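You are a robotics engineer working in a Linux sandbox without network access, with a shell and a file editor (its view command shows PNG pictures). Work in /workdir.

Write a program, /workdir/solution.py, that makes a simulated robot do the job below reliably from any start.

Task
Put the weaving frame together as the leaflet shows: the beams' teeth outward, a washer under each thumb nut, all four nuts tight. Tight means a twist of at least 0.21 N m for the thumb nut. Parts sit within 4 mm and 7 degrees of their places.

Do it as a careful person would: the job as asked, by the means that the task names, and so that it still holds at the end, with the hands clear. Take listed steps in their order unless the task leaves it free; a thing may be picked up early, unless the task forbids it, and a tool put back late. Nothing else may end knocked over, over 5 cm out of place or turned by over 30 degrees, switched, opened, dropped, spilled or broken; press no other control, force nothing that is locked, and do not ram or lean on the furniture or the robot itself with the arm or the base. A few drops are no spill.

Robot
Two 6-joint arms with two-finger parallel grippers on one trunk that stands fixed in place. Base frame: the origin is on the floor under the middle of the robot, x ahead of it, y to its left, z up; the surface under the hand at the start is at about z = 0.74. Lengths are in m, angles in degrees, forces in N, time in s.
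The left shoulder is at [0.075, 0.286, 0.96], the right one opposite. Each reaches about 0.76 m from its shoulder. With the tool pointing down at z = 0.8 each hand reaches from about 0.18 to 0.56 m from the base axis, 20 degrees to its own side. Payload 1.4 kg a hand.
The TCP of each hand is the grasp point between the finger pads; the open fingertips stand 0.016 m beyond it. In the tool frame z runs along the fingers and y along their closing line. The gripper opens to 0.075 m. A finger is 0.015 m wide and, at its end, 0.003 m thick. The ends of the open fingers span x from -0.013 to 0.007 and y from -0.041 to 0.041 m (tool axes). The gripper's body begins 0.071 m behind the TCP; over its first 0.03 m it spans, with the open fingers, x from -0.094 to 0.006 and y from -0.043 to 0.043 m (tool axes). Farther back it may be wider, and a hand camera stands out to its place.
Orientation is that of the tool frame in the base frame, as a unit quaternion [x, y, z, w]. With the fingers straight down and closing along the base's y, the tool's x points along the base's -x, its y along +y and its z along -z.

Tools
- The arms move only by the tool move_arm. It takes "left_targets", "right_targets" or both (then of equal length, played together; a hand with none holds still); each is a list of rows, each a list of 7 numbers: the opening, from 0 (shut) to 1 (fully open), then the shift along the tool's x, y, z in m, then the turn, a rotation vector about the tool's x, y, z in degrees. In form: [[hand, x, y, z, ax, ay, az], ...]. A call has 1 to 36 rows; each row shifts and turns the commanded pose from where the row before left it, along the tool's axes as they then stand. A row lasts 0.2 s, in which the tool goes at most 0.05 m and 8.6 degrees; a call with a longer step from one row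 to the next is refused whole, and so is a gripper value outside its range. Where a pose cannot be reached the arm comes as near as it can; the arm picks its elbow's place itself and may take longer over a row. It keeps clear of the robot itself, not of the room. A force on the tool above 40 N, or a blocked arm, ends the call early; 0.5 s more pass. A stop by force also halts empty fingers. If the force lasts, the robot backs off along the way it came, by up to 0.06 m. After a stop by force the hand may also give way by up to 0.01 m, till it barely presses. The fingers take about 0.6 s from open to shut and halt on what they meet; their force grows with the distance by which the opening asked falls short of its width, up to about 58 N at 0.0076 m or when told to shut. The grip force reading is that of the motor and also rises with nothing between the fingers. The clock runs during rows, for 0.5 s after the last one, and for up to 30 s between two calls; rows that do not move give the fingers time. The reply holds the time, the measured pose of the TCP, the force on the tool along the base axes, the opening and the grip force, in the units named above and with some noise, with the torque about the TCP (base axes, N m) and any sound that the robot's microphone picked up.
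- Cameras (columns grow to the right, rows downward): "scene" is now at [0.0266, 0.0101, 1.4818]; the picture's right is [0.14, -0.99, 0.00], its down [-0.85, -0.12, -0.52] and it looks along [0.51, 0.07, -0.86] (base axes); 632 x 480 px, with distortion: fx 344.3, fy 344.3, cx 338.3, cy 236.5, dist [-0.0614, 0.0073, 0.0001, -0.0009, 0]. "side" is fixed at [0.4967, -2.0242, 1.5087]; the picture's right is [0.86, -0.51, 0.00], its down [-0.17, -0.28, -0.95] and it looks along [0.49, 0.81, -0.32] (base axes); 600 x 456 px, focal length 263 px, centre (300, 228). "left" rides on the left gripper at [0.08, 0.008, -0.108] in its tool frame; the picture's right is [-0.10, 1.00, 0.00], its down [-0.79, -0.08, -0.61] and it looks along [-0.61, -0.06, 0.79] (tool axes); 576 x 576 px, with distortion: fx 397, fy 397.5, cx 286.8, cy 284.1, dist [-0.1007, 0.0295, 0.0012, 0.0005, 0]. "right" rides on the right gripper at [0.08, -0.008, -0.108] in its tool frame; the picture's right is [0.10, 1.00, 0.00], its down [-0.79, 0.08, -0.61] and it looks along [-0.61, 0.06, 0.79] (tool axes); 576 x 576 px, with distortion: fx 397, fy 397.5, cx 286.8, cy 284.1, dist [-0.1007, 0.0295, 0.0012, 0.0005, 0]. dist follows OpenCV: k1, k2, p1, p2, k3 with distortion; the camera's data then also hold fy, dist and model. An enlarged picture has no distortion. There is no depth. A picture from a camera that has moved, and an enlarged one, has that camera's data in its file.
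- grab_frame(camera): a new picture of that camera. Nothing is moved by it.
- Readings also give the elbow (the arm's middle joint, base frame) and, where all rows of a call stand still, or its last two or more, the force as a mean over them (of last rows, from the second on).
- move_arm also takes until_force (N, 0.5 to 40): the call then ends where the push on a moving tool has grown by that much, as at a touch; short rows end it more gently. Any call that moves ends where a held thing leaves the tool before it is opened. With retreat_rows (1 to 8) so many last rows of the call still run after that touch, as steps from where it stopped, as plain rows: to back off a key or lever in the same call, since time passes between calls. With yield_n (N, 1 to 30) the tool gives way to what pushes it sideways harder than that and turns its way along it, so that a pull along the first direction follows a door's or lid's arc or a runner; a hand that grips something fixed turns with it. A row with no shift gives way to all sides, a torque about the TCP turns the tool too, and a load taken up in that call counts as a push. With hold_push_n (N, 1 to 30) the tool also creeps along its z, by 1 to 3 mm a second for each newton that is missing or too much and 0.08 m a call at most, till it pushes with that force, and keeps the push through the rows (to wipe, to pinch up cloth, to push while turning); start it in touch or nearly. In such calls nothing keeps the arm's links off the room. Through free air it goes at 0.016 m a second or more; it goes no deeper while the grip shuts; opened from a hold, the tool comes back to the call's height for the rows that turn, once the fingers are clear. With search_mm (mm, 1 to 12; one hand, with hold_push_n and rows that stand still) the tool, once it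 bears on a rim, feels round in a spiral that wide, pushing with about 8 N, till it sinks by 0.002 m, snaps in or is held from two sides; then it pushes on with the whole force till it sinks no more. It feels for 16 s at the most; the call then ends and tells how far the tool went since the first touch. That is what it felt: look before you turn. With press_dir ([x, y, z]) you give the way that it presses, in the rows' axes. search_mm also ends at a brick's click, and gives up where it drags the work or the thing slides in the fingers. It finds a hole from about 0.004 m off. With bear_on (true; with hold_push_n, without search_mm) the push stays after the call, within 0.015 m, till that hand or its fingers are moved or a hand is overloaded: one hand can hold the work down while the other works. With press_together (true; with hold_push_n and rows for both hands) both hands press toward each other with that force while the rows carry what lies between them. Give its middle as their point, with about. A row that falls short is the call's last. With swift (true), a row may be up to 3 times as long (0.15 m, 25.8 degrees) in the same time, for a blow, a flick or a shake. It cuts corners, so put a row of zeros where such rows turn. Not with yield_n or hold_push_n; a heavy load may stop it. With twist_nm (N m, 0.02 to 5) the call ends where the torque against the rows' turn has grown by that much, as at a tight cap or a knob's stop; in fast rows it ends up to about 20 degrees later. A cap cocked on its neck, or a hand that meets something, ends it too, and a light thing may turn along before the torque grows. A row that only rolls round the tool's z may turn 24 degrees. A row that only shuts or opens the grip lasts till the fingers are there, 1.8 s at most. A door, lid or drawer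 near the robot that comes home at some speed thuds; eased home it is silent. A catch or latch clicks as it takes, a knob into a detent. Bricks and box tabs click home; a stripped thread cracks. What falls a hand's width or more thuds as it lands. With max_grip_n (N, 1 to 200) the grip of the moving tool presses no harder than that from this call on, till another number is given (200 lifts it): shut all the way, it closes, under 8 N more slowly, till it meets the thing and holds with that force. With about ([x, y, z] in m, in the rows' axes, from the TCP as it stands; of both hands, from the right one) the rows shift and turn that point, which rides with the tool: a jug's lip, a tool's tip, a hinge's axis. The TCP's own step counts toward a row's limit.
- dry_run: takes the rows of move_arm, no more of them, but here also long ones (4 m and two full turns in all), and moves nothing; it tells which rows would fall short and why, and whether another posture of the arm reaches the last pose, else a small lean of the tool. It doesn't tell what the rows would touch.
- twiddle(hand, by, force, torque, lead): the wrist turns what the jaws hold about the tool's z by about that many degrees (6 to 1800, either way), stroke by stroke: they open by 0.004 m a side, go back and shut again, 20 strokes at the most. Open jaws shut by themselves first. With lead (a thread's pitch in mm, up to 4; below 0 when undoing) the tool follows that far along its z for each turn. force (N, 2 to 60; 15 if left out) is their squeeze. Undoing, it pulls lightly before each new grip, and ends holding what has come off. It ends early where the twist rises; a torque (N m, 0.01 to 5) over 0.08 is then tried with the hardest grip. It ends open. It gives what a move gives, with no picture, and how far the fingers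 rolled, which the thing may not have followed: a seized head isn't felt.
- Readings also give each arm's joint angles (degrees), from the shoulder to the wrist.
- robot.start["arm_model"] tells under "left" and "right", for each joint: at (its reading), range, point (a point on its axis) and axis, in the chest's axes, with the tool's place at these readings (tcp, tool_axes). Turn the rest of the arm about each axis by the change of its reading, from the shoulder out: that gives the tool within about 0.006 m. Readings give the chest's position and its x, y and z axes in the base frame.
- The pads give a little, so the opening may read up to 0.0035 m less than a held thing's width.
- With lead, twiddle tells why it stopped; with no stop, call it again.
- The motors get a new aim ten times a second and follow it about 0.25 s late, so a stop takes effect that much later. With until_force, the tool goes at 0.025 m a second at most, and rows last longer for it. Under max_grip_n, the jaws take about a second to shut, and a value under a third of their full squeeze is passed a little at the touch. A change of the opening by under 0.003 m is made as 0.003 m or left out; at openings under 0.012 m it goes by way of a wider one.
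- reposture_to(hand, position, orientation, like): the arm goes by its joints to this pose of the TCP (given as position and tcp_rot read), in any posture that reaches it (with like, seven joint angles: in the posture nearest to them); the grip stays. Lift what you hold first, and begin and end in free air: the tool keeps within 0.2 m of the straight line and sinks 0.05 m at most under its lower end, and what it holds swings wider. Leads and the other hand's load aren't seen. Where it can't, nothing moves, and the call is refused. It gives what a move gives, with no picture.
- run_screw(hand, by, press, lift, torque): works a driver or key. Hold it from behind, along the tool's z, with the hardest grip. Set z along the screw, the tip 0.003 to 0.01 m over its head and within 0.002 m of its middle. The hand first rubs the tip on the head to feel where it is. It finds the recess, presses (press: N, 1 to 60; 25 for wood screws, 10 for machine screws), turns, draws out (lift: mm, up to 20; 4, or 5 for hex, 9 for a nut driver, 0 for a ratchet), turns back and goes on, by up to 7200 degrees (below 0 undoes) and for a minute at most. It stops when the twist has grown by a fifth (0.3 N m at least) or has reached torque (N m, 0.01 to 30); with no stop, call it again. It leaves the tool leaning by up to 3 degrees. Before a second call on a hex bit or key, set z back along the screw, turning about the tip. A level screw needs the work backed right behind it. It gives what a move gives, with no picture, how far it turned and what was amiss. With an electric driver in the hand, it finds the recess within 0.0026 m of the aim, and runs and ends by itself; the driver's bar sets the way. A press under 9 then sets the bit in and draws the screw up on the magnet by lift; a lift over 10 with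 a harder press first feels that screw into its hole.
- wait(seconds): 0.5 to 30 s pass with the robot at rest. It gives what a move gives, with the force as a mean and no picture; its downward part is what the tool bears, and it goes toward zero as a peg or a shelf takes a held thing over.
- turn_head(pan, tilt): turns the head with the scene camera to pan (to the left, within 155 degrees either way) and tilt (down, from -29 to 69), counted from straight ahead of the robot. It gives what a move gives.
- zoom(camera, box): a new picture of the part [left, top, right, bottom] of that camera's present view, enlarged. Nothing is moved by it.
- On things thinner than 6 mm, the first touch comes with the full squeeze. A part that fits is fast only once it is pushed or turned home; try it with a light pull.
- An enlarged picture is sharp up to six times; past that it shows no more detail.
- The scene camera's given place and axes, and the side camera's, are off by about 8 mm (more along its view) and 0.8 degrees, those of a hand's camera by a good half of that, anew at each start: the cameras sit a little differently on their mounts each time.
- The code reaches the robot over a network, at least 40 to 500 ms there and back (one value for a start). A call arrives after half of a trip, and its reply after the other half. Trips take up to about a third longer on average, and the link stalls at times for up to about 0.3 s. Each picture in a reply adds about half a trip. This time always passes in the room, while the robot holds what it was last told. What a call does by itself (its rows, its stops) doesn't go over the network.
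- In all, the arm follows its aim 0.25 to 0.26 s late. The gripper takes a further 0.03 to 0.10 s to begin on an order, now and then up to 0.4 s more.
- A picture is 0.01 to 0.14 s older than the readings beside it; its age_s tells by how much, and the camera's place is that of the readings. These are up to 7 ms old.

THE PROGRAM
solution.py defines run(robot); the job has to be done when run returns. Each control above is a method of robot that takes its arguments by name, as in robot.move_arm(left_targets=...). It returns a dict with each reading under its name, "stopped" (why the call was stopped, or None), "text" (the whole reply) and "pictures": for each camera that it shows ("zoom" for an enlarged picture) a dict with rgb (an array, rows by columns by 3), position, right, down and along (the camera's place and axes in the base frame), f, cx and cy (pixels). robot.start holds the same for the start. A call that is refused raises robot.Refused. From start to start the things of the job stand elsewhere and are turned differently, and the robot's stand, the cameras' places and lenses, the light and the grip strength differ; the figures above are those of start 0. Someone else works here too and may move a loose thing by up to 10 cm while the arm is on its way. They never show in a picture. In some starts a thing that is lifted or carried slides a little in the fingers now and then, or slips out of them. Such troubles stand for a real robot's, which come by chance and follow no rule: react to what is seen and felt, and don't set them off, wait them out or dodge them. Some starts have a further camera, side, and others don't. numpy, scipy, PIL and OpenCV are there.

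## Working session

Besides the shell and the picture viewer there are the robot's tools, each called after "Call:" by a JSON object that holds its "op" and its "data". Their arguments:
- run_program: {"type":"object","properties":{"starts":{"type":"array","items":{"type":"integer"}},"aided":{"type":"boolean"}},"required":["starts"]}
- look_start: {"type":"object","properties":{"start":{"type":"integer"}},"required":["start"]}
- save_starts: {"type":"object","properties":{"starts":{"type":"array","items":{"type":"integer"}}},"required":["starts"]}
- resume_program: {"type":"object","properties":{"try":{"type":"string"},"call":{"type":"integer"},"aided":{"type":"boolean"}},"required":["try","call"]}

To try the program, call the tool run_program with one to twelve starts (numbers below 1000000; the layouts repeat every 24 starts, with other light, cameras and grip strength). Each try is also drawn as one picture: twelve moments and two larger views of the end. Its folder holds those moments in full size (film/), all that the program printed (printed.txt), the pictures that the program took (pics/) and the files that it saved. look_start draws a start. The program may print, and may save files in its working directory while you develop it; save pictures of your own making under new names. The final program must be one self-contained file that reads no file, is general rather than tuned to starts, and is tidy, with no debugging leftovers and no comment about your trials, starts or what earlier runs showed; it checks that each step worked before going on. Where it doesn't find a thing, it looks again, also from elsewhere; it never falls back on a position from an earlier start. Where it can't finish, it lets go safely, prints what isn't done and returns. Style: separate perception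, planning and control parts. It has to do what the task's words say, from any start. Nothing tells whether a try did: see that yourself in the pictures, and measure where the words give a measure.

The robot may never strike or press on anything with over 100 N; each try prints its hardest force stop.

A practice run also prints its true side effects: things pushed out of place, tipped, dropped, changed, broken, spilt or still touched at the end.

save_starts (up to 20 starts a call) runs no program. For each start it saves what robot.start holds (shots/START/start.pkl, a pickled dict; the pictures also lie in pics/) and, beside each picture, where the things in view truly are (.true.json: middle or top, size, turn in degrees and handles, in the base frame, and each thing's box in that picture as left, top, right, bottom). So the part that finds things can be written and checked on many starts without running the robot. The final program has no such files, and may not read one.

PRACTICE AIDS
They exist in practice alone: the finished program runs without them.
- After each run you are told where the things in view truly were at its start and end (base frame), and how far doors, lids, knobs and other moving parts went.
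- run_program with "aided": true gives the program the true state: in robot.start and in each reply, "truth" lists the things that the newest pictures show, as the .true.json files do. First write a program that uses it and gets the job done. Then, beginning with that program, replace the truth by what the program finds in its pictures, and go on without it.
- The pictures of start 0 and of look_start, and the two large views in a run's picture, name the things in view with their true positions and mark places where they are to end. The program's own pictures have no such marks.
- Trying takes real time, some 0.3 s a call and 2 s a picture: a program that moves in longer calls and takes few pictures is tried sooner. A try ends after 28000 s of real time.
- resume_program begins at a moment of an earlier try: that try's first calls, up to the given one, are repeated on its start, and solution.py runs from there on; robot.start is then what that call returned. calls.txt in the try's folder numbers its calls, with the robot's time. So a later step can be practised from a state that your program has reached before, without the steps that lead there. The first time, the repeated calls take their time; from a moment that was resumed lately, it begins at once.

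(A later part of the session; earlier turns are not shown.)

```bash
cd /workdir && cat src/00_head.py src/10_geometry.py src/20_kit.py src/25_world.py
```

```text
"""Puts the weaving frame together: beams, washers, thumb nuts, heddle blocks, heddle bar, comb."""
import functools
import itertools
import math

import cv2
import numpy as np
from scipy.spatial import ConvexHull
from scipy.spatial.transform import Rotation
# ======================================================================================
# Geometry
# ======================================================================================
MM = 0.001
EX, EY, EZ = np.eye(3)


def unit(v):
    v = np.asarray(v, float)
    return v / np.maximum(np.linalg.norm(v, axis=-1, keepdims=True), 1e-12)


def rot(vector):
    """Rotation matrix of a rotation vector (radians)."""
    return cv2.Rodrigues(np.asarray(vector, float))[0]


def rot_vector(R):
    return Rotation.from_matrix(R).as_rotvec()


def frame(position=(0, 0, 0), R=None):
    T = np.eye(4)
    T[:3, 3] = position
    if R is not None:
        T[:3, :3] = R
    return T


def turn(axis, degrees):
    return frame(R=rot(unit(axis) * math.radians(degrees)))


def inverse(T):
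    return frame(-T[:3, :3].T @ T[:3, 3], T[:3, :3].T)


def apply(T, points):
    return np.asarray(points, float) @ T[:3, :3].T + T[:3, 3]


def shifted(T, shift):
    return frame(T[:3, 3] + shift, T[:3, :3])


def turned_about(T, point, vector):
    """The pose T turned about a point by a rotation vector, both given in T's parent frame."""
    R = rot(vector)
    return frame(point + R @ (T[:3, 3] - point), R @ T[:3, :3])


def nudged(T, step):
    """The pose T after a step: shift, then turn about its own origin, in the parent's axes."""
    return frame(T[:3, 3] + step[:3], rot(step[3:]) @ T[:3, :3])


def step_between(A, B):
    """The step that takes pose A to pose B."""
    return np.r_[B[:3, 3] - A[:3, 3], rot_vector(B[:3, :3] @ A[:3, :3].T)]


def gap(A, B):
    """Distance (m) and angle (degrees) between two poses."""
    step = step_between(A, B)
    return np.linalg.norm(step[:3]), math.degrees(np.linalg.norm(step[3:]))


def between(A, B, share):
    return nudged(A, step_between(A, B) * share)


def angle_between(u, v):
    return math.degrees(math.acos(np.clip(unit(u) @ unit(v), -1, 1)))


def aligning(u, v):
    """Rotation vector of the shortest turn that takes direction u to direction v."""
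    axis = np.cross(unit(u), unit(v))
    return unit(axis) * math.atan2(np.linalg.norm(axis), unit(u) @ unit(v))


def heading(v):
    return math.degrees(math.atan2(v[1], v[0]))


def wrapped(degrees, period=360.0):
    return (degrees + period / 2) % period - period / 2


def skew(v):
    return np.array([[0, -v[2], v[1]], [v[2], 0, -v[0]], [-v[1], v[0], 0]])


def rectangle(x0, x1, y0, y1):
    return np.array([[x0, y0], [x1, y0], [x1, y1], [x0, y1]], float)


def polygon(radius, corners, centre=(0, 0), phase=0.0):
    a = (np.arange(corners) + phase) * 2 * math.pi / corners
    return np.c_[np.cos(a), np.sin(a)] * radius + centre


class Solid:
    """A convex body, as its corners and the planes (normal, offset) that bound it."""

    def __init__(self, corners):
        self.corners = np.asarray(corners, float)
        planes = ConvexHull(self.corners).equations
        self.planes = planes[np.unique(np.round(planes, 6), axis=0, return_index=True)[1]]
        self.centre = (self.corners.min(0) + self.corners.max(0)) / 2
        self.radius = np.linalg.norm(self.corners - self.centre, axis=1).max()

    def distance(self, points):
        """Lower bound of each point's distance from the solid; negative inside."""
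        return (points @ self.planes[:, :3].T + self.planes[:, 3]).max(1)

    def blocks(self, points, eye, grow):
        """Which lines of sight from the points to the eye pass through the solid."""
        at_point = points @ self.planes[:, :3].T + self.planes[:, 3] - grow
        at_eye = self.planes[:, :3] @ eye + self.planes[:, 3] - grow
        fall = at_point - at_eye
        cross = at_point / np.where(np.abs(fall) < 1e-12, 1e-12, fall)
        enter = np.where(fall >= 0, cross, 0).max(1)
        leave = np.where(fall < 0, cross, 1).min(1)
        return np.maximum(enter, 0) < np.minimum(leave, 1)


class Shape:
    """A rigid shape: edges to be matched in pictures, and convex solids that hide and collide.

    Its builders take millimetres. An edge has two ends, the normals of its two faces, a weight,
    and a kind: a CREASE shows with either face, a ROUND one only on the outline.
    """
    CREASE, ROUND = 0, 1

    def __init__(self):
        self.solids, self._edges, self._teeth = [], [], []

    def edge(self, a, b, first, second, kind=CREASE, weight=1.0):
        if weight > 0:
            self._edges.append(np.r_[np.asarray(a) * MM, np.asarray(b) * MM, first, second, kind, weight])

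    def solid(self, corners):
        self.solids.append(Solid(np.asarray(corners, float) * MM))

    def prism(self, outline, z0, z1, axes=np.eye(3), kind=CREASE, weights=(1, 1, 1), solid=True):
        """An outline (anticlockwise) drawn out along z; weights are for its foot, side and top edges."""
        low = np.c_[outline, np.full(len(outline), z0)] @ axes.T
        high = np.c_[outline, np.full(len(outline), z1)] @ axes.T
        up = axes[:, 2]
        sides = unit(np.cross(np.roll(low, -1, 0) - low, up))
        for i in range(len(outline)):
            j = (i + 1) % len(outline)
            self.edge(low[i], low[j], sides[i], -up, weight=weights[0])
            self.edge(low[i], high[i], sides[i], sides[i - 1], kind, weights[1])
            self.edge(high[i], high[j], sides[i], up, weight=weights[2])
        if solid:
            self.solid(np.r_[low, high])

    def box(self, x0, x1, y0, y1, z0, z1, weights=(1, 1, 1)):
        self.prism(rectangle(x0, x1, y0, y1), z0, z1, weights=weights)

    def cylinder(self, radius, z0, z1, centre=(0, 0), axes=np.eye(3), weights=(1, 1, 1)):
        self.prism(polygon(radius, 36, centre), z0, z1, axes, self.ROUND, weights, solid=False)
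        outline = polygon(radius, 12, centre)
        self.solid(np.r_[np.c_[outline, np.full(12, z0)], np.c_[outline, np.full(12, z1)]] @ axes.T)

    def teeth(self, middles, half_width, *extent, weights):
        """A row of boxes along x. One is easily taken for another, so they only count in a close fit."""
        first = len(self._edges)
        for x in middles:
            self.box(x - half_width, x + half_width, *extent, weights)
        self._teeth += range(first, len(self._edges))

    def rim(self, outline, z, facing=1, weight=1.0):
        """The rim of a hole in a face that looks up or down."""
        points = np.c_[outline, np.full(len(outline), z)]
        for a, b in zip(points, np.roll(points, -1, 0)):
            self.edge(a, b, EZ * facing, EZ * facing, weight=weight)

    def finished(self):
        table = np.array(self._edges).reshape(-1, 14)
        self.a, self.b, self.first, self.second = (table[:, i:i + 3] for i in (0, 3, 6, 9))
        self.round, self.weight = table[:, 12] == self.ROUND, table[:, 13]
        self.distinct = ~np.isin(np.arange(len(table)), self._teeth)
        self.corners = np.concatenate([s.corners for s in self.solids])
        self.centre = (self.corners.min(0) + self.corners.max(0)) / 2
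        self.radius = np.linalg.norm(self.corners - self.centre, axis=1).max()
        return self

    def distance(self, points):
        return np.min([s.distance(points) for s in self.solids], axis=0)
# ======================================================================================
# The kit and the gripper: shapes, places in the finished frame, and ways to hold each part
# ======================================================================================
ALONG_X = np.array([[0, 0, 1.0], [1, 0, 0], [0, 1, 0]])   # an outline in (y, z), drawn out along x
DOWN = np.diag([-1.0, 1.0, -1.0])                         # fingers down, camera toward the robot
BOARD_HALF = np.array([0.1545, 0.4191])
BOARD_THICKNESS = 0.009
FINGER_END = np.array([[6.5, -16], [6, 16], [-4, 16], [-36, -16]])   # its inner face, tool x and z, mm


def at(x=0.0, y=0.0, z=0.0, yaw=0.0):
    """A pose from millimetres and degrees."""
    return frame(np.array([x, y, z]) * MM) @ turn(EZ, yaw)


def board_shape():
    s = Shape()
    s.box(-154.5, 154.5, -419.1, 419.1, -9, 0, (0.3, 0.3, 1))
    s.box(88, 132, -395, -175, 0, 16, (0.3, 1, 1))
    for y in (-200, -270):
        s.rim(rectangle(103.4, 116.6, y - 6.6, y + 6.6), 16)
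    s.box(31, 39, -382, -182.5, 0, 7.8, (0.3, 1, 1))
    for side in (-1, 1):
        s.box(side * 45 - 5, side * 45 + 5, 180, 297, 0, 10, (0.3, 1, 1))
        for y in (205, 275):
            s.box(side * 90 - 4, side * 90 + 4, y - 4, y + 4, 0, 10, (0, 0, 0))
        s.box(side * 78 - 4, side * 78 + 4, 334.5, 365.5, 0, 11, (0.3, 0.5, 0.5))
        for y in (336.7, 355.6):
            s.box(side * 78 - 4, side * 78 + 4, y, y + 7.7, 11, 19, (0, 0.5, 0.5))
    return s


def base_shape():
    s = Shape()
    half = [[-88, -130], [-62, -130], [-62, 24], [62, 24], [62, -130], [88, -130]]
    rest = [[88, 130], [62, 130], [62, 56], [-62, 56], [-62, 130], [-88, 130]]
    s.prism(np.array(half + rest, float), 0, 20, weights=(0.3, 1, 1), solid=False)
    s.box(-88, 88, 24, 56, 0, 20, (0, 0, 0))
    s.rim(rectangle(-15.6, 15.6, 35.5, 44.5), 20)
    for x in (-75, 75):
        s.box(x - 13, x + 13, -130, 130, 0, 20, (0, 0, 0))
        s.rim(rectangle(x - 6.45, x + 6.45, -36.45, -23.55), 20)
        for y in (-110, 110):
            s.cylinder(3, 20, 53, (x, y), weights=(0, 1, 0.3))
    return s


def beam_shape():
    s = Shape()
    s.box(-97.8, 97.8, -12.9, 12.9, 0, 16, (0.5, 1, 1))
    for x in (-75, 75):
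        s.rim(polygon(3.65, 24, (x, 0)), 16, weight=2)
    s.teeth(range(-56, 57, 8), 1.9, -22.8, -12, 8.4, 16, weights=(0.3, 0.3, 0.5))
    return s


def washer_shape():
    s = Shape()
    s.cylinder(11, 0, 4, weights=(0.7, 1, 1))
    s.rim(polygon(3.6, 24), 4)
    return s


def nut_shape():
    s = Shape()
    s.prism(polygon(15, 12), 5, 14, weights=(0.7, 0.3, 1))
    s.cylinder(8, 0, 5, weights=(0.5, 0.3, 0))
    s.rim(polygon(3.2, 24), 14, weight=2)
    return s


def block_shape():
    s = Shape()
    outline = [[-15, 12], [15, 12], [15, 46], [5.75, 46], [5.75, 32], [-5.75, 32], [-5.75, 46], [-15, 46]]
    s.prism(np.array(outline, float), -10, 10, ALONG_X, solid=False)
    s.box(-10, 10, -15, 15, 12, 32, (0, 0, 0))
    s.box(-10, 10, -15, -5.75, 12, 46, (0, 0, 0))
    s.box(-10, 10, 5.75, 15, 12, 46, (0, 0, 0))
    s.box(-5.9, 5.9, -5.9, 5.9, 0, 13, (0.3, 1, 0))
    return s


def bar_shape():
    s = Shape()
    s.cylinder(10.7, -63, 63, axes=ALONG_X, weights=(1, 0.6, 1))
    s.cylinder(5, -94, 94, axes=ALONG_X)
    return s


def comb_shape():
    s = Shape()
    s.box(-15, 15, -3.7, 3.7, 0, 42, (0.3, 1, 0))
    s.box(-25.5, 25.5, -3.7, 3.7, 41, 51)
    s.teeth(range(-16, 17, 8), 1.65, -2.8, 2.8, 50, 74, weights=(0, 0.5, 0.5))
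    for x in (-24, 24):
        s.box(x - 1.65, x + 1.65, -2.8, 2.8, 50, 74, (0, 0.5, 0.5))
    return s


@functools.lru_cache(maxsize=None)
def gripper_shape(opening_mm):
    """The hand in the tool frame: the ends of both fingers first, then the rest."""
    s = Shape()
    inner = opening_mm / 2
    sections = [(16, -4, 6, 2.6), (-16, -36, 6.5, 6.5), (-60, -88, 7, 20)]   # z, x from, x to, thickness
    for pair in (sections[:2], sections[1:]):
        for side in (-1, 1):
            s.solid([[x, side * (inner + y), z] for z, *xs, thick in pair for x in xs for y in (0, thick)])
    reach = max(inner + 22, 50)
    s.box(-95, 9, -reach, reach, -110, -60, (0, 0, 0))
    s.cylinder(40, -205, -110, (-44, 0), weights=(0, 0, 0))
    return s.finished()


def pinch(point, width, tilts, closing=EY, pad=None, bite=None):
    """Grasps (tool pose in the part's frame, width) about a point of the part, tilted about the closing line.

    The point comes to a given spot of the pads, or to their middle at `bite` above their lowest corner.
    """
    grasps = []
    for tilt in tilts:
        lean = turn(EY, -tilt)
        spot = pad
        if bite is not None:
            outline = apply(lean, np.insert(FINGER_END, 1, 0, axis=1))[:, [0, 2]]
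            level = outline[:, 1].max() - bite
            cuts = [a + (b - a) * (level - a[1]) / (b[1] - a[1]) for a, b in zip(outline, np.roll(outline, -1, 0))
                    if (a[1] > level) != (b[1] > level)]
            spot = apply(inverse(lean), np.insert(np.mean(cuts, 0), 1, 0))[[0, 2]]
        axes = frame(np.array(point) * MM, np.c_[np.cross(closing, -EZ), closing, -EZ])
        grasps.append((axes @ lean @ at(-spot[0], 0, -spot[1]), width * MM))
    return grasps


class Kind:
    """What all parts of one sort have in common.

    Colours are ranges of log(red/green), log(blue/green) and log(green), with the board's colour as white:
    its own colour first, then what it looks like with a sheen.
    """

    def __init__(self, name, shape, colours=(), spins=(np.eye(4),), rests=(np.eye(4),), grasps=(), holders=(),
                 places=(), entries=(0,), thread=0, axis=None, keys=((0, 0, 0),), contrast=0.6):
        self.name, self.shape = name, shape.finished()
        self.colours = np.array(colours, float).reshape(-1, 3, 2)
        self.contrast = contrast       # the share of its edges that a picture usually shows
        self.spins = np.array(spins)   # turns that leave it looking the same
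        self.axis = axis               # of a round part
        self.rests = rests             # how it can lie on a flat top at z = 0
        self.holders = holders         # where the board has a seat for it, in the board's frame
        self.places = places           # where it belongs, in the base's frame
        self.entries = np.array(entries) * MM   # how far above its place it meets a stud, a step or a socket
        self.thread = thread * MM               # how far it has to be screwed down
        self.keys = np.array(keys) * MM   # its points that have to meet the studs or sockets
        self.grasps = np.array([pose for pose, _ in grasps])
        self.widths = np.array([width for _, width in grasps])

    def nearest(self, pose, like):
        """Of the poses that look the same as `pose`, the one nearest to `like`."""
        if self.axis is not None:
            axis, other = pose[:3, :3] @ self.axis, like[:3, :3] @ self.axis
            if self.axis @ EZ == 0 and axis @ other < 0:
                axis = -axis
            return frame(pose[:3, 3], rot(aligning(other, axis)) @ like[:3, :3])
        poses = pose @ self.spins
        return poses[np.einsum("nij,ij->n", poses[:, :3, :3], like[:3, :3]).argmax()]


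def about(axis, step):
    return [turn(axis, angle) for angle in range(0, 360, step)]


LEANS = (-20, -10, 0, 10, 20, 28, 35, 42, 48)
ALL_ROUND = [lean + quarter * 90 for quarter in range(-2, 2) for lean in (0, 12, 24, 35, 45, 55, 66, 78)]
STUDS = [(75, 110), (75, -110), (-75, 110), (-75, -110)]
BOARD = Kind("board", board_shape())
BASE = Kind("base", base_shape(), [0.04, 0.22, -0.32, -0.05, -1.2, 0.1], holders=[at(10)], contrast=0.82)
BEAM = Kind("beam", beam_shape(), [0.24, 0.65, -0.6, -0.04, -1.9, 0],
            holders=[at(0, 205, 10), at(0, 275, 10)], places=[at(0, -110, 20), at(0, 110, 20, 180)],
            contrast=0.85, entries=(34, 16), keys=[(75, 0, 0), (-75, 0, 0)],
            grasps=[g for side in (1, -1) for g in pinch((0, -5, 10), 35.7, LEANS, EY * side, bite=8)])
WASHER = Kind("washer", washer_shape(), [-0.2, 0.05, 0.1, 0.36, -2.2, -0.5], about(EZ, 15), axis=EZ,
              holders=[at(35, y, 7.8) for y in (-200, -255, -310, -365)], places=[at(x, y, 36) for x, y in STUDS],
              contrast=0.82, entries=(18,), grasps=pinch((0, 0, 3), 22, LEANS[1:-2], bite=2.3))
NUT = Kind("nut", nut_shape(),
           [-0.2, 0.35, -1.6, -0.34, -1.6, 0.6] + [-0.3, 0, -0.5, -0.14, 0, 0.6] + [-0.3, -0.06, 0.16, 0.4, 0, 0.6],
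           about(EZ, 30), axis=EZ,
           places=[at(x, y, 40) for x, y in STUDS], entries=(14,), thread=6,
           grasps=[(turn(EZ, 15) @ pose, width) for pose, width in pinch((0, 0, 9.5), 29, LEANS, bite=6.5)])
BLOCK = Kind("block", block_shape(),
             [-2, -0.48, 0, 0.4, -2, 0.3] + [-0.6, -0.28, 0.18, 0.35, -0.25, 0.3], about(EZ, 180),
             rests=[at(), at(z=10) @ turn(EY, 90), at(z=15) @ turn(EX, 90), at(z=46) @ turn(EX, 180)],
             holders=[at(110, -200, 4), at(110, -270, 4)], places=[at(75, -30, 8), at(-75, -30, 8)], entries=(12,),
             grasps=pinch((0, 0, 28), 30, ALL_ROUND, pad=(1, 10)) + pinch((0, 0, 26), 20, ALL_ROUND, EX, pad=(1, 10)))
BAR = Kind("bar", bar_shape(), [0.13, 0.5, -0.3, 0.1, -2.3, -0.45],
           [a @ b for a in about(EX, 15) for b in about(EZ, 180)], axis=EX, rests=[at(z=11)],
           holders=[at(0, 350, 16)], places=[at(0, -30, 45)], entries=(14,), keys=[(75, 0, 0), (-75, 0, 0)],
           grasps=pinch((0, 0, 0), 22, LEANS, bite=7))
COMB = Kind("comb", comb_shape(), [0.5, 2, -0.1, 0.4, -2.6, -0.3], about(EZ, 180),
            rests=[at(), at(z=3.7) @ turn(EX, 90)], holders=[at(110, -360, 3)], places=[at(0, 40, 7)],
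            entries=(13,), keys=[(15, 0, 0), (-15, 0, 0)],
            grasps=pinch((0, 0, 46), 7.4, LEANS, pad=(0, 8)) + [
                g for pad in ((1, 10), (4, 14.2), (-2.5, 14.2))
                for g in pinch((0, 0, 46), 51, ALL_ROUND[5:-4], EX, pad=pad)])
STEPS = (BEAM, WASHER, NUT, BLOCK, BAR, COMB)   # in the leaflet's order
# ======================================================================================
# What is known of the bench: bodies and the height of everything
# ======================================================================================
BOARD_TOP = 0.749
BENCH_TOP = BOARD_TOP - BOARD_THICKNESS


def spread_of(shift_mm, turn_degrees):
    """The covariance of a pose from standard deviations, one for all axes or one for each."""
    return np.diag(np.r_[np.broadcast_to(shift_mm, 3) * MM, np.radians(np.broadcast_to(turn_degrees, 3))] ** 2)


def lying_spread(shift_mm, yaw_degrees):
    """The covariance of a pose that is known to lie flat at a known height."""
    return spread_of((shift_mm, shift_mm, 0.05), (0.03, 0.03, yaw_degrees))


class Body:
    """One real thing. It lies loose, or a carrier (an arm, the base) has it at a pose in its own frame."""

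    def __init__(self, kind, pose, level=True):
        self.kind, self.carrier, self.local, self.level = kind, None, pose, level
        self.spread = lying_spread(1, 1.5) if level else spread_of(1.5, 4)
        self.place = None   # which of its kind's places it fills
        self.tight = False

    @property
    def pose(self):
        return self.local if self.carrier is None else self.carrier.pose @ self.local

    @property
    def middle(self):
        return apply(self.pose, self.kind.shape.centre)

    def put(self, pose, carrier=None):
        self.carrier, self.local = carrier, pose if carrier is None else inverse(carrier.pose) @ pose


class Terrain:
    """A map of the heights over the bench."""
    CELL = 1.5 * MM
    CORNER, SIZE = np.array([-0.05, -0.95]), (800, 1300)

    def __init__(self, heights=None):
        self.heights = np.full(self.SIZE, BENCH_TOP, np.float32) if heights is None else heights

    @classmethod
    def columns(cls, shape, T):
        """For each solid of a shape: the cells that it covers, and its lowest and highest points there."""
        for solid in shape.solids:
            corners = (apply(T, solid.corners)[:, :2] - cls.CORNER) / cls.CELL
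            low, high = np.maximum(corners.min(0), 0), np.minimum(corners.max(0) + 1, cls.SIZE)
            cells = np.mgrid[int(low[0]):max(int(high[0]), 0), int(low[1]):max(int(high[1]), 0)].reshape(2, -1).T
            normals = solid.planes[:, :3] @ T[:3, :3].T
            rise = np.where(np.abs(normals[:, 2]) < 1e-6, 1e-6, normals[:, 2])
            z = (normals @ T[:3, 3] - solid.planes[:, 3] - (cells * cls.CELL + cls.CORNER) @ normals[:, :2].T) / rise
            bottom, top = z[:, rise < 0].max(1), z[:, rise > 0].min(1)
            yield cells[bottom < top], bottom[bottom < top], top[bottom < top]

    @classmethod
    def underside(cls, shape, T):
        return np.concatenate([np.c_[cells * cls.CELL + cls.CORNER, bottom] for cells, bottom, _ in cls.columns(shape, T)])

    def with_bodies(self, bodies):
        heights = self.heights.copy()
        for body in bodies:
            for cells, _, top in self.columns(body.kind.shape, body.pose):
                heights[tuple(cells.T)] = np.maximum(heights[tuple(cells.T)], top)
        return Terrain(heights)

    def grown(self, margin):
        """The map with everything wider by a margin, or narrower if that is negative."""
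        size = 2 * int(round(abs(margin) / self.CELL)) + 1
        kernel = cv2.getStructuringElement(cv2.MORPH_ELLIPSE, (size, size))
        return Terrain((cv2.dilate if margin > 0 else cv2.erode)(self.heights, kernel))

    def height(self, points):
        cells = np.round((points[..., :2] - self.CORNER) / self.CELL).astype(int)
        return self.heights[np.clip(cells[..., 0], 0, self.SIZE[0] - 1), np.clip(cells[..., 1], 0, self.SIZE[1] - 1)]

    def clearance(self, points):
        """How far the lowest of some points (..., n, 3) stays above the map."""
        return (points[..., 2] - self.height(points)).min(-1)


class Scene:
    """The board, the base and the parts as last seen, and what else stands on the bench."""

    def __init__(self):
        self.board = self.base = None
        self.parts = []
        self.surroundings = Terrain()

    def loose(self, kind=None):
        return [p for p in self.parts if p.carrier is None and kind in (None, p.kind)]

    def seated(self, kind=None):
        return [p for p in self.parts if p.place is not None and kind in (None, p.kind)]

    def vacant(self, kind):
        return [i for i in range(len(kind.places)) if all(p.place != i for p in self.seated(kind))]

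    def place_pose(self, kind, place):
        return self.base.pose @ kind.places[place]

    def terrain(self, without=()):
        bodies = [self.board, self.base] + self.loose() + self.seated()
        return self.surroundings.with_bodies([b for b in bodies if b is not None and b not in without])


def offset_from(kind, pose, goal):
    """How far a part is from a goal: its key points' largest distance sideways, their heights, its angle."""
    goal = kind.nearest(goal, pose)
    apart = apply(pose, kind.keys) - apply(goal, kind.keys)
    return np.linalg.norm(apart[:, :2], axis=1).max(), apart[:, 2], gap(pose, goal)[1]
```

```bash
cd /workdir && cat src/30_vision.py
```

```text
# ======================================================================================
# Perception: pictures, and fitting the edges of shapes to them
# ======================================================================================
class Picture:
    """A picture with its lens. Camera axes: x to the right, y down, z along the view."""

    def __init__(self, data):
        self.rgb = np.asarray(data["rgb"], np.uint8)
        self.smooth = cv2.GaussianBlur(self.rgb.astype(np.float32), (0, 0), 0.7)
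        self.height, self.width = self.rgb.shape[:2]
        self.focal = np.array([data["f"], data.get("fy") or data["f"]], float)
        self.centre = np.array([data["cx"], data["cy"]], float)
        self.dist = np.zeros(5) if data.get("dist") is None else np.array(data["dist"], float)
        self.white = np.array([220.0, 195, 150])
        axes = np.c_[data["right"], data["down"], data["along"]]
        self.read_pose = frame(data["position"], Rotation.from_matrix(axes).as_matrix())

    def project(self, points):
        """Pixels of points given in camera axes."""
        x, y = np.clip(points[:, :2] / np.maximum(points[:, 2:], 1e-3), -1.8, 1.8).T
        k1, k2, p1, p2, k3 = self.dist
        r2 = x * x + y * y
        radial = 1 + r2 * (k1 + r2 * (k2 + r2 * k3))
        bent = np.c_[x * radial + 2 * p1 * x * y + p2 * (r2 + 2 * x * x),
                     y * radial + p1 * (r2 + 2 * y * y) + 2 * p2 * x * y]
        return bent * self.focal + self.centre

    def rays(self, pixels):
        """Lines of sight of pixels, in camera axes, with z = 1."""
        pixels = np.atleast_2d(pixels).astype(float)
        rays = np.c_[(pixels - self.centre) / self.focal, np.ones(len(pixels))]
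        for _ in range(8):
            rays[:, :2] += (pixels - self.project(rays)) / self.focal
        return rays

    def holds(self, pixels, border=3):
        return ((pixels >= border) & (pixels <= [self.width - 1 - border, self.height - 1 - border])).all(1)

    def may_show(self, shape, T):
        """Whether any of a shape, at pose T in camera axes, can be in the picture."""
        centre = apply(T, shape.centre)
        half = np.maximum(self.centre, [self.width, self.height] - self.centre) / self.focal * 1.2
        return bool(np.all(np.abs(centre[:2]) - half * centre[2] < shape.radius * np.hypot(1, half)))

    def colours(self, pixels):
        """Colours at an array of pixels (..., 2)."""
        grid = pixels.reshape(len(pixels), -1, 2).astype(np.float32)
        found = cv2.remap(self.smooth, grid, None, cv2.INTER_LINEAR, borderMode=cv2.BORDER_REPLICATE)
        return found.reshape(pixels.shape[:-1] + (3,))

    def meets(self, camera, pixels, height):
        """Where the lines of sight of pixels meet a level plane."""
        rays = self.rays(pixels) @ camera[:3, :3].T
        return camera[:3, 3] + rays * ((height - camera[2, 3]) / np.minimum(rays[:, 2:], -0.05))

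    def likeness(self, colours, palette):
        """How well colours (..., 3) suit a part's palette, from 0 to 1; `white` is the board's colour here."""
        red, green, blue = np.moveaxis(np.log((colours + 3) / (self.white + 3), dtype=np.float32), -1, 0)
        best = 0
        for ranges in palette:
            inside = [np.minimum(value - low, high - value) / blur
                      for value, (low, high), blur in zip((red - green, blue - green, green), ranges, (0.05, 0.05, 0.15))]
            best = np.maximum(best, np.clip(np.min(inside, 0) + 0.7, 0, 1))
        return best

    def shows(self, camera, points):
        """Colours at points of the room (..., 3); black outside the picture."""
        seen = apply(inverse(camera), points.reshape(-1, 3))
        pixels = self.project(seen)
        inside = (self.holds(pixels, 0) & (seen[:, 2] > 0)).reshape(points.shape[:-1] + (1,))
        return self.colours(pixels.reshape(points.shape[:-1] + (2,))) * inside


def mosaic(tiles):
    """Joins enlarged pictures of one view into one picture."""
    focal = float(np.median([tile["f"] for tile in tiles]))
    spans = [(np.array([[0, 0], tile["rgb"].shape[1::-1]]) - [tile["cx"], tile["cy"]]) * focal / tile["f"]
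             for tile in tiles]
    low = np.min([span[0] for span in spans], 0)
    size = tuple(int(n) for n in np.max([span[1] for span in spans], 0) - low)
    total, weight = np.zeros(size[::-1] + (3,), np.float32), np.zeros(size[::-1], np.float32)
    for tile, span in zip(tiles, spans):
        warp = np.c_[np.eye(2) * focal / tile["f"], span[0] - low]
        inward = cv2.distanceTransform(np.pad(np.ones(tile["rgb"].shape[:2], np.uint8)[2:-2, 2:-2], 2), cv2.DIST_C, 3)
        share = cv2.warpAffine(inward, warp, size)
        total += cv2.warpAffine(tile["rgb"], warp, size, flags=cv2.INTER_CUBIC) * share[..., None]
        weight += share
    rgb = total / np.maximum(weight, 1e-6)[..., None]
    return Picture(dict(tiles[0], rgb=rgb.round(), f=focal, cx=-low[0], cy=-low[1]))


def hidden(points, scenery):
    """Which points (camera axes) the scenery hides: a list of (shape, pose in camera axes, growth)."""
    lost = np.zeros(len(points), bool)
    rays, ranges = unit(points), np.linalg.norm(points, axis=1)

    def passing(index, centre, radius):
        along = np.clip(rays[index] @ centre, 0, ranges[index])
        return index[np.linalg.norm(rays[index] * along[:, None] - centre, axis=1) < radius]

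    for shape, T, grow in scenery:
        near = passing(np.flatnonzero(~lost), apply(T, shape.centre), shape.radius + 2 * abs(grow))
        if len(near):
            back = inverse(T)
            for solid in shape.solids:
                index = passing(near, apply(T, solid.centre), solid.radius + 2 * abs(grow))
                if len(index):
                    lost[index] |= solid.blocks(apply(back, points[index]), back[:3, 3], grow)
    return lost


class Trace:
    """Points on the visible edges of a shape in one picture, and the picture's edges near them."""
    CHOICES = 3
    MODEL_ERROR = 0.17 * MM

    def __init__(self, picture, shape, T, scenery, spacing=5.0):
        """T is the shape's pose in camera axes."""
        self.picture = picture
        eye = inverse(T)[:3, 3]
        sight = unit(eye - (shape.a + shape.b) / 2)
        first, second = (sight * shape.first).sum(1), (sight * shape.second).sum(1)
        outline = (first > 0) != (second > 0)
        shown = np.flatnonzero(np.where(shape.round, outline, np.maximum(first, second) > 0.05))
        a, b = apply(T, shape.a[shown]), apply(T, shape.b[shown])
        length = np.linalg.norm(picture.project(a) - picture.project(b), axis=1)
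        length[np.maximum(a[:, 2], b[:, 2]) < 0.02] = 0
        marks = np.r_[0, np.cumsum(np.minimum(length, 4000))]
        stations = np.arange(spacing / 2, marks[-1], spacing)
        which = np.searchsorted(marks, stations) - 1
        edge = shown[which]
        share = (stations - marks[which]) / (marks[which + 1] - marks[which])
        run = shape.b[edge] - shape.a[edge]
        local = shape.a[edge] + run * share[:, None]
        seen = apply(T, local)
        keep = np.flatnonzero(picture.holds(picture.project(seen)) & (seen[:, 2] > 0.02))
        keep = keep[~hidden(seen[keep], scenery)]
        self.edge, self.share, self.local = edge[keep], share[keep], local[keep]
        self.weight, self.outline, self.distinct = shape.weight[self.edge], outline[self.edge], shape.distinct[self.edge]
        self.pixels = picture.project(seen[keep])
        along = unit(picture.project(apply(T, self.local + unit(run[keep]) * 1e-4)) - self.pixels)
        self.normals = np.c_[along[:, 1], -along[:, 0]]
        outward = (shape.first + shape.second)[self.edge]
        out = picture.project(apply(T, self.local + outward * 1e-4)) - self.pixels
        self.normals *= np.where((out * self.normals).sum(1) < 0, -1, 1)[:, None]

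    def __len__(self):
        return len(self.local)

    def beside(self, distance):
        """Pixels at a distance outside the shape's outline, or inside if that is negative."""
        return (self.pixels + self.normals * distance)[self.outline]

    def search(self, reach):
        """Finds the strongest edges within reach (pixels) to either side of each point."""
        reach = int(math.ceil(reach))
        offsets = np.arange(-reach - 2, reach + 3)
        line = self.pixels[:, None] + self.normals[:, None] * offsets[:, None]
        along = self.normals[:, None, ::-1] * [1.5, -1.5]
        strips = [self.picture.colours(line + along * k) for k in (-1, 0, 1)]
        profile = sum(strips) / 3
        slope = np.linalg.norm(profile[:, 2:] - profile[:, :-2], axis=2) / 2
        askew = np.linalg.norm(strips[2] - strips[0], axis=2)[:, 2:-2] / 3
        before, here, after = slope[:, :-2], slope[:, 1:-1], slope[:, 2:]
        peak = (here >= before) & (here > after) & (here > 3) & (askew < 0.6 * here) & self.picture.holds(
            line[:, 2:-2].reshape(-1, 2), 2).reshape(here.shape)
        place = offsets[2:-2] + 0.5 * (before - after) / np.minimum(before - 2 * here + after, -1e-6)
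        strength = np.where(peak, here, 0)
        best = np.argsort(-strength, axis=1)[:, :self.CHOICES]
        self.strength = np.take_along_axis(strength, best, 1)
        self.places = np.take_along_axis(place, best, 1) + (self.pixels * self.normals).sum(1)[:, None]

    def equations(self, T, tolerance):
        """Misfits (pixels) at pose T, their weights, and their slopes for shifts in camera axes."""
        seen = apply(T, self.local)
        misfits = (self.picture.project(seen) * self.normals).sum(1)[:, None] - self.places
        allowed = np.hypot(tolerance, self.MODEL_ERROR * self.picture.focal[0] / seen[:, 2:])
        trust = self.strength / (self.strength + 8) / (1 + (misfits / allowed) ** 2) ** 2
        pick = trust.argmax(1)[:, None]
        misfit, trust = np.take_along_axis(misfits, pick, 1)[:, 0], np.take_along_axis(trust, pick, 1)[:, 0]
        scale = self.normals * self.picture.focal / seen[:, 2:]
        slope = np.c_[scale, -(scale * seen[:, :2]).sum(1) / seen[:, 2]]
        return misfit, trust * self.weight * (self.distinct | (tolerance < 1)), slope, seen


class Relief:
    """How strongly a picture shows edges of each direction, blurred so that a rough outline finds them."""
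    DIRECTIONS = 8

    def __init__(self, picture, step):
        """Step is the size of its cells, in pixels."""
        self.step = step
        size = (picture.width // step, picture.height // step)
        self.small = cv2.resize(picture.smooth[:size[1] * step, :size[0] * step], size, interpolation=cv2.INTER_AREA)
        dx, dy = cv2.Sobel(self.small, -1, 1, 0) / 8, cv2.Sobel(self.small, -1, 0, 1) / 8
        angles = np.arange(self.DIRECTIONS) * math.pi / self.DIRECTIONS
        across = np.array([np.linalg.norm(dx * math.cos(a) + dy * math.sin(a), axis=2) for a in angles])
        edges = np.maximum(across - np.roll(across, self.DIRECTIONS // 2, 0), 0)
        self.maps = np.array([cv2.GaussianBlur(e / (e + 10), (0, 0), 0.8) for e in edges])

    def sums(self, maps, layers, pixels, weights, shifts):
        """The weighted mean of the maps over some points, for each shift (in cells) of those."""
        cells = np.round((pixels + 0.5) / self.step - 0.5).astype(np.int32)
        x = np.clip(cells[:, :1] + shifts[:, 0], 0, maps.shape[2] - 1)
        y = np.clip(cells[:, 1:] + shifts[:, 1], 0, maps.shape[1] - 1)
        return weights @ maps[layers[:, None], y, x] / max(weights.sum(), 1e-9)

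    def match(self, traces, shifts):
        pixels, normals, weights = (np.concatenate([getattr(t, name) for t in traces])
                                    for name in ("pixels", "normals", "weight"))
        layers = np.round(np.arctan2(normals[:, 1], normals[:, 0]) * self.DIRECTIONS / math.pi).astype(int)
        return self.sums(self.maps, layers % self.DIRECTIONS, pixels, weights.astype(np.float32), shifts)


def shifts_within(span, step=1):
    line = np.arange(-(int(span) // step) * step, int(span) + 1, step, dtype=np.int32)
    return np.stack(np.meshgrid(line, line), -1).reshape(-1, 2)


def rounds(doubt):
    """The (reach, tolerance) in pixels of each round of a fit that may start off by so many pixels."""
    reach = min(max(doubt, 6.0), 36.0)
    return [(r, r / 2.4) for r in reach / 2.0 ** np.arange(4) if r > 4.4] + [(3, 0.9)]


class Unknown:
    """A pose to be fitted, with what is known of it before, and the shapes that move with it."""

    def __init__(self, pose, spread=None, pieces=()):
        self.prior, self.pose, self.spread, self.pieces = pose, pose, spread, list(pieces)
        self.stiffness = np.eye(6) * 1e12 if spread is None else np.linalg.inv(spread)
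        self.count = self.support = 0.0   # of its edge points: how many are in view, how well they match
        self.presence = 0.0               # the like for its outline, which shows in any light: about 1 if it is there
        self.rim = np.zeros((0, 2))       # pixels just inside its outline


class Fit:
    """Fits the pose of a camera's carrier, and of the things that it sees, to the edges in a picture."""
    WORTH = 0.25   # of one edge point, per square pixel: neighbours err alike
    BLUR = 0.6     # pixels by which a whole outline may seem swollen or shrunk

    def __init__(self, picture, viewer, mount, things, screens=(), spacing=5.0):
        """Screens are shapes that only hide: (shape, pose in camera axes, growth)."""
        self.picture, self.viewer, self.mount, self.spacing = picture, viewer, mount, spacing
        self.things, self.screens = list(things), list(screens)

    def traces(self, spacing=None):
        back = inverse(self.viewer.pose @ self.mount)
        pieces = [(i, shape, local, back @ thing.pose @ local)
                  for i, thing in enumerate(self.things) for shape, local in thing.pieces]
        scenery = self.screens + [(shape, T, -0.1 * MM) for _, shape, _, T in pieces]
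        found = [(i, local, Trace(self.picture, shape, T, scenery, spacing or self.spacing))
                 for i, shape, local, T in pieces if self.picture.may_show(shape, T)]
        return [item for item in found if len(item[2])]

    def run(self, schedule):
        unknowns = [self.viewer] + self.things
        for reach, tolerance in schedule:
            traces = self.traces()
            for _, _, trace in traces:
                trace.search(reach)
            for _ in range(5):
                H, g = self.normal_equations(traces, tolerance)
                for unknown, step in zip(unknowns, np.linalg.solve(H, -g).reshape(-1, 6)):
                    unknown.pose = nudged(unknown.pose, step)
        spread = np.linalg.inv(H)
        for i, unknown in enumerate(unknowns):
            unknown.spread = spread[6 * i:6 * i + 6, 6 * i:6 * i + 6]
        for i, thing in enumerate(self.things):
            thing.rim = np.concatenate([np.zeros((0, 2))] + [trace.beside(-2.5) for j, _, trace in traces if j == i])
        self.viewer.count = sum(thing.count for thing in self.things)
        self.viewer.support = sum(thing.count * thing.support for thing in self.things) / max(self.viewer.count, 1e-9)
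        return self

    def normal_equations(self, traces, tolerance):
        unknowns = [self.viewer] + self.things
        H, g = np.zeros((6 * len(unknowns),) * 2), np.zeros(6 * len(unknowns))
        for i, unknown in enumerate(unknowns):
            H[6 * i:6 * i + 6, 6 * i:6 * i + 6] = unknown.stiffness
            g[6 * i:6 * i + 6] = unknown.stiffness @ step_between(unknown.prior, unknown.pose)
        camera = self.viewer.pose @ self.mount
        counts, matched = np.zeros((2, len(self.things), 2))
        for i, local, trace in traces:
            pose = self.things[i].pose
            misfit, weight, slope, seen = trace.equations(inverse(camera) @ pose @ local, tolerance)
            slope, points = slope @ camera[:3, :3].T, apply(camera, seen)
            J = np.c_[-slope, np.cross(slope, points - self.viewer.pose[:3, 3]),
                      slope, np.cross(points - pose[:3, 3], slope)]
            index = np.r_[0:6, 6 * i + 6:6 * i + 12]
            worth = self.WORTH * weight
            swelling = worth * trace.outline / math.sqrt(worth @ trace.outline + self.BLUR ** -2)
            H[np.ix_(index, index)] += J.T @ (J * worth[:, None]) - np.outer(swelling @ J, swelling @ J)
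            g[index] += J.T @ (misfit * worth) - (swelling @ J) * (swelling @ misfit)
            emphasis = np.c_[np.ones(len(trace)), np.where(trace.outline, 1, 0.25)]
            counts[i] += trace.weight @ emphasis
            matched[i] += weight @ emphasis
        for thing, count, match in zip(self.things, counts, matched):
            thing.count, thing.support = count[0], match[0] / max(count[0], 1e-9)
            thing.presence = match[1] / max(count[1], 8) / 0.65
        return H, g

    def sweep(self, span):
        """Likely poses of the viewer when the picture may be off by up to span pixels, best first."""
        relief, shifts = Relief(self.picture, 4), shifts_within(span / 4)
        start, found = self.viewer.pose, []
        for roll, advance in itertools.product((-6, -4, -2, 0, 2, 4, 6), (-14, 0, 14)):
            camera = start @ self.mount @ at(z=advance, yaw=roll)
            self.viewer.pose = camera @ inverse(self.mount)
            traces = [trace for _, _, trace in self.traces(12)]
            if traces:
                scores = relief.match(traces, shifts)
                x, y = shifts[scores.argmax()] * relief.step / self.picture.focal
                found.append((scores.max(), camera @ frame(R=rot([y, -x, 0])) @ inverse(self.mount)))
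        self.viewer.pose = start
        return [pose for _, pose in sorted(found, key=lambda item: -item[0])]
```

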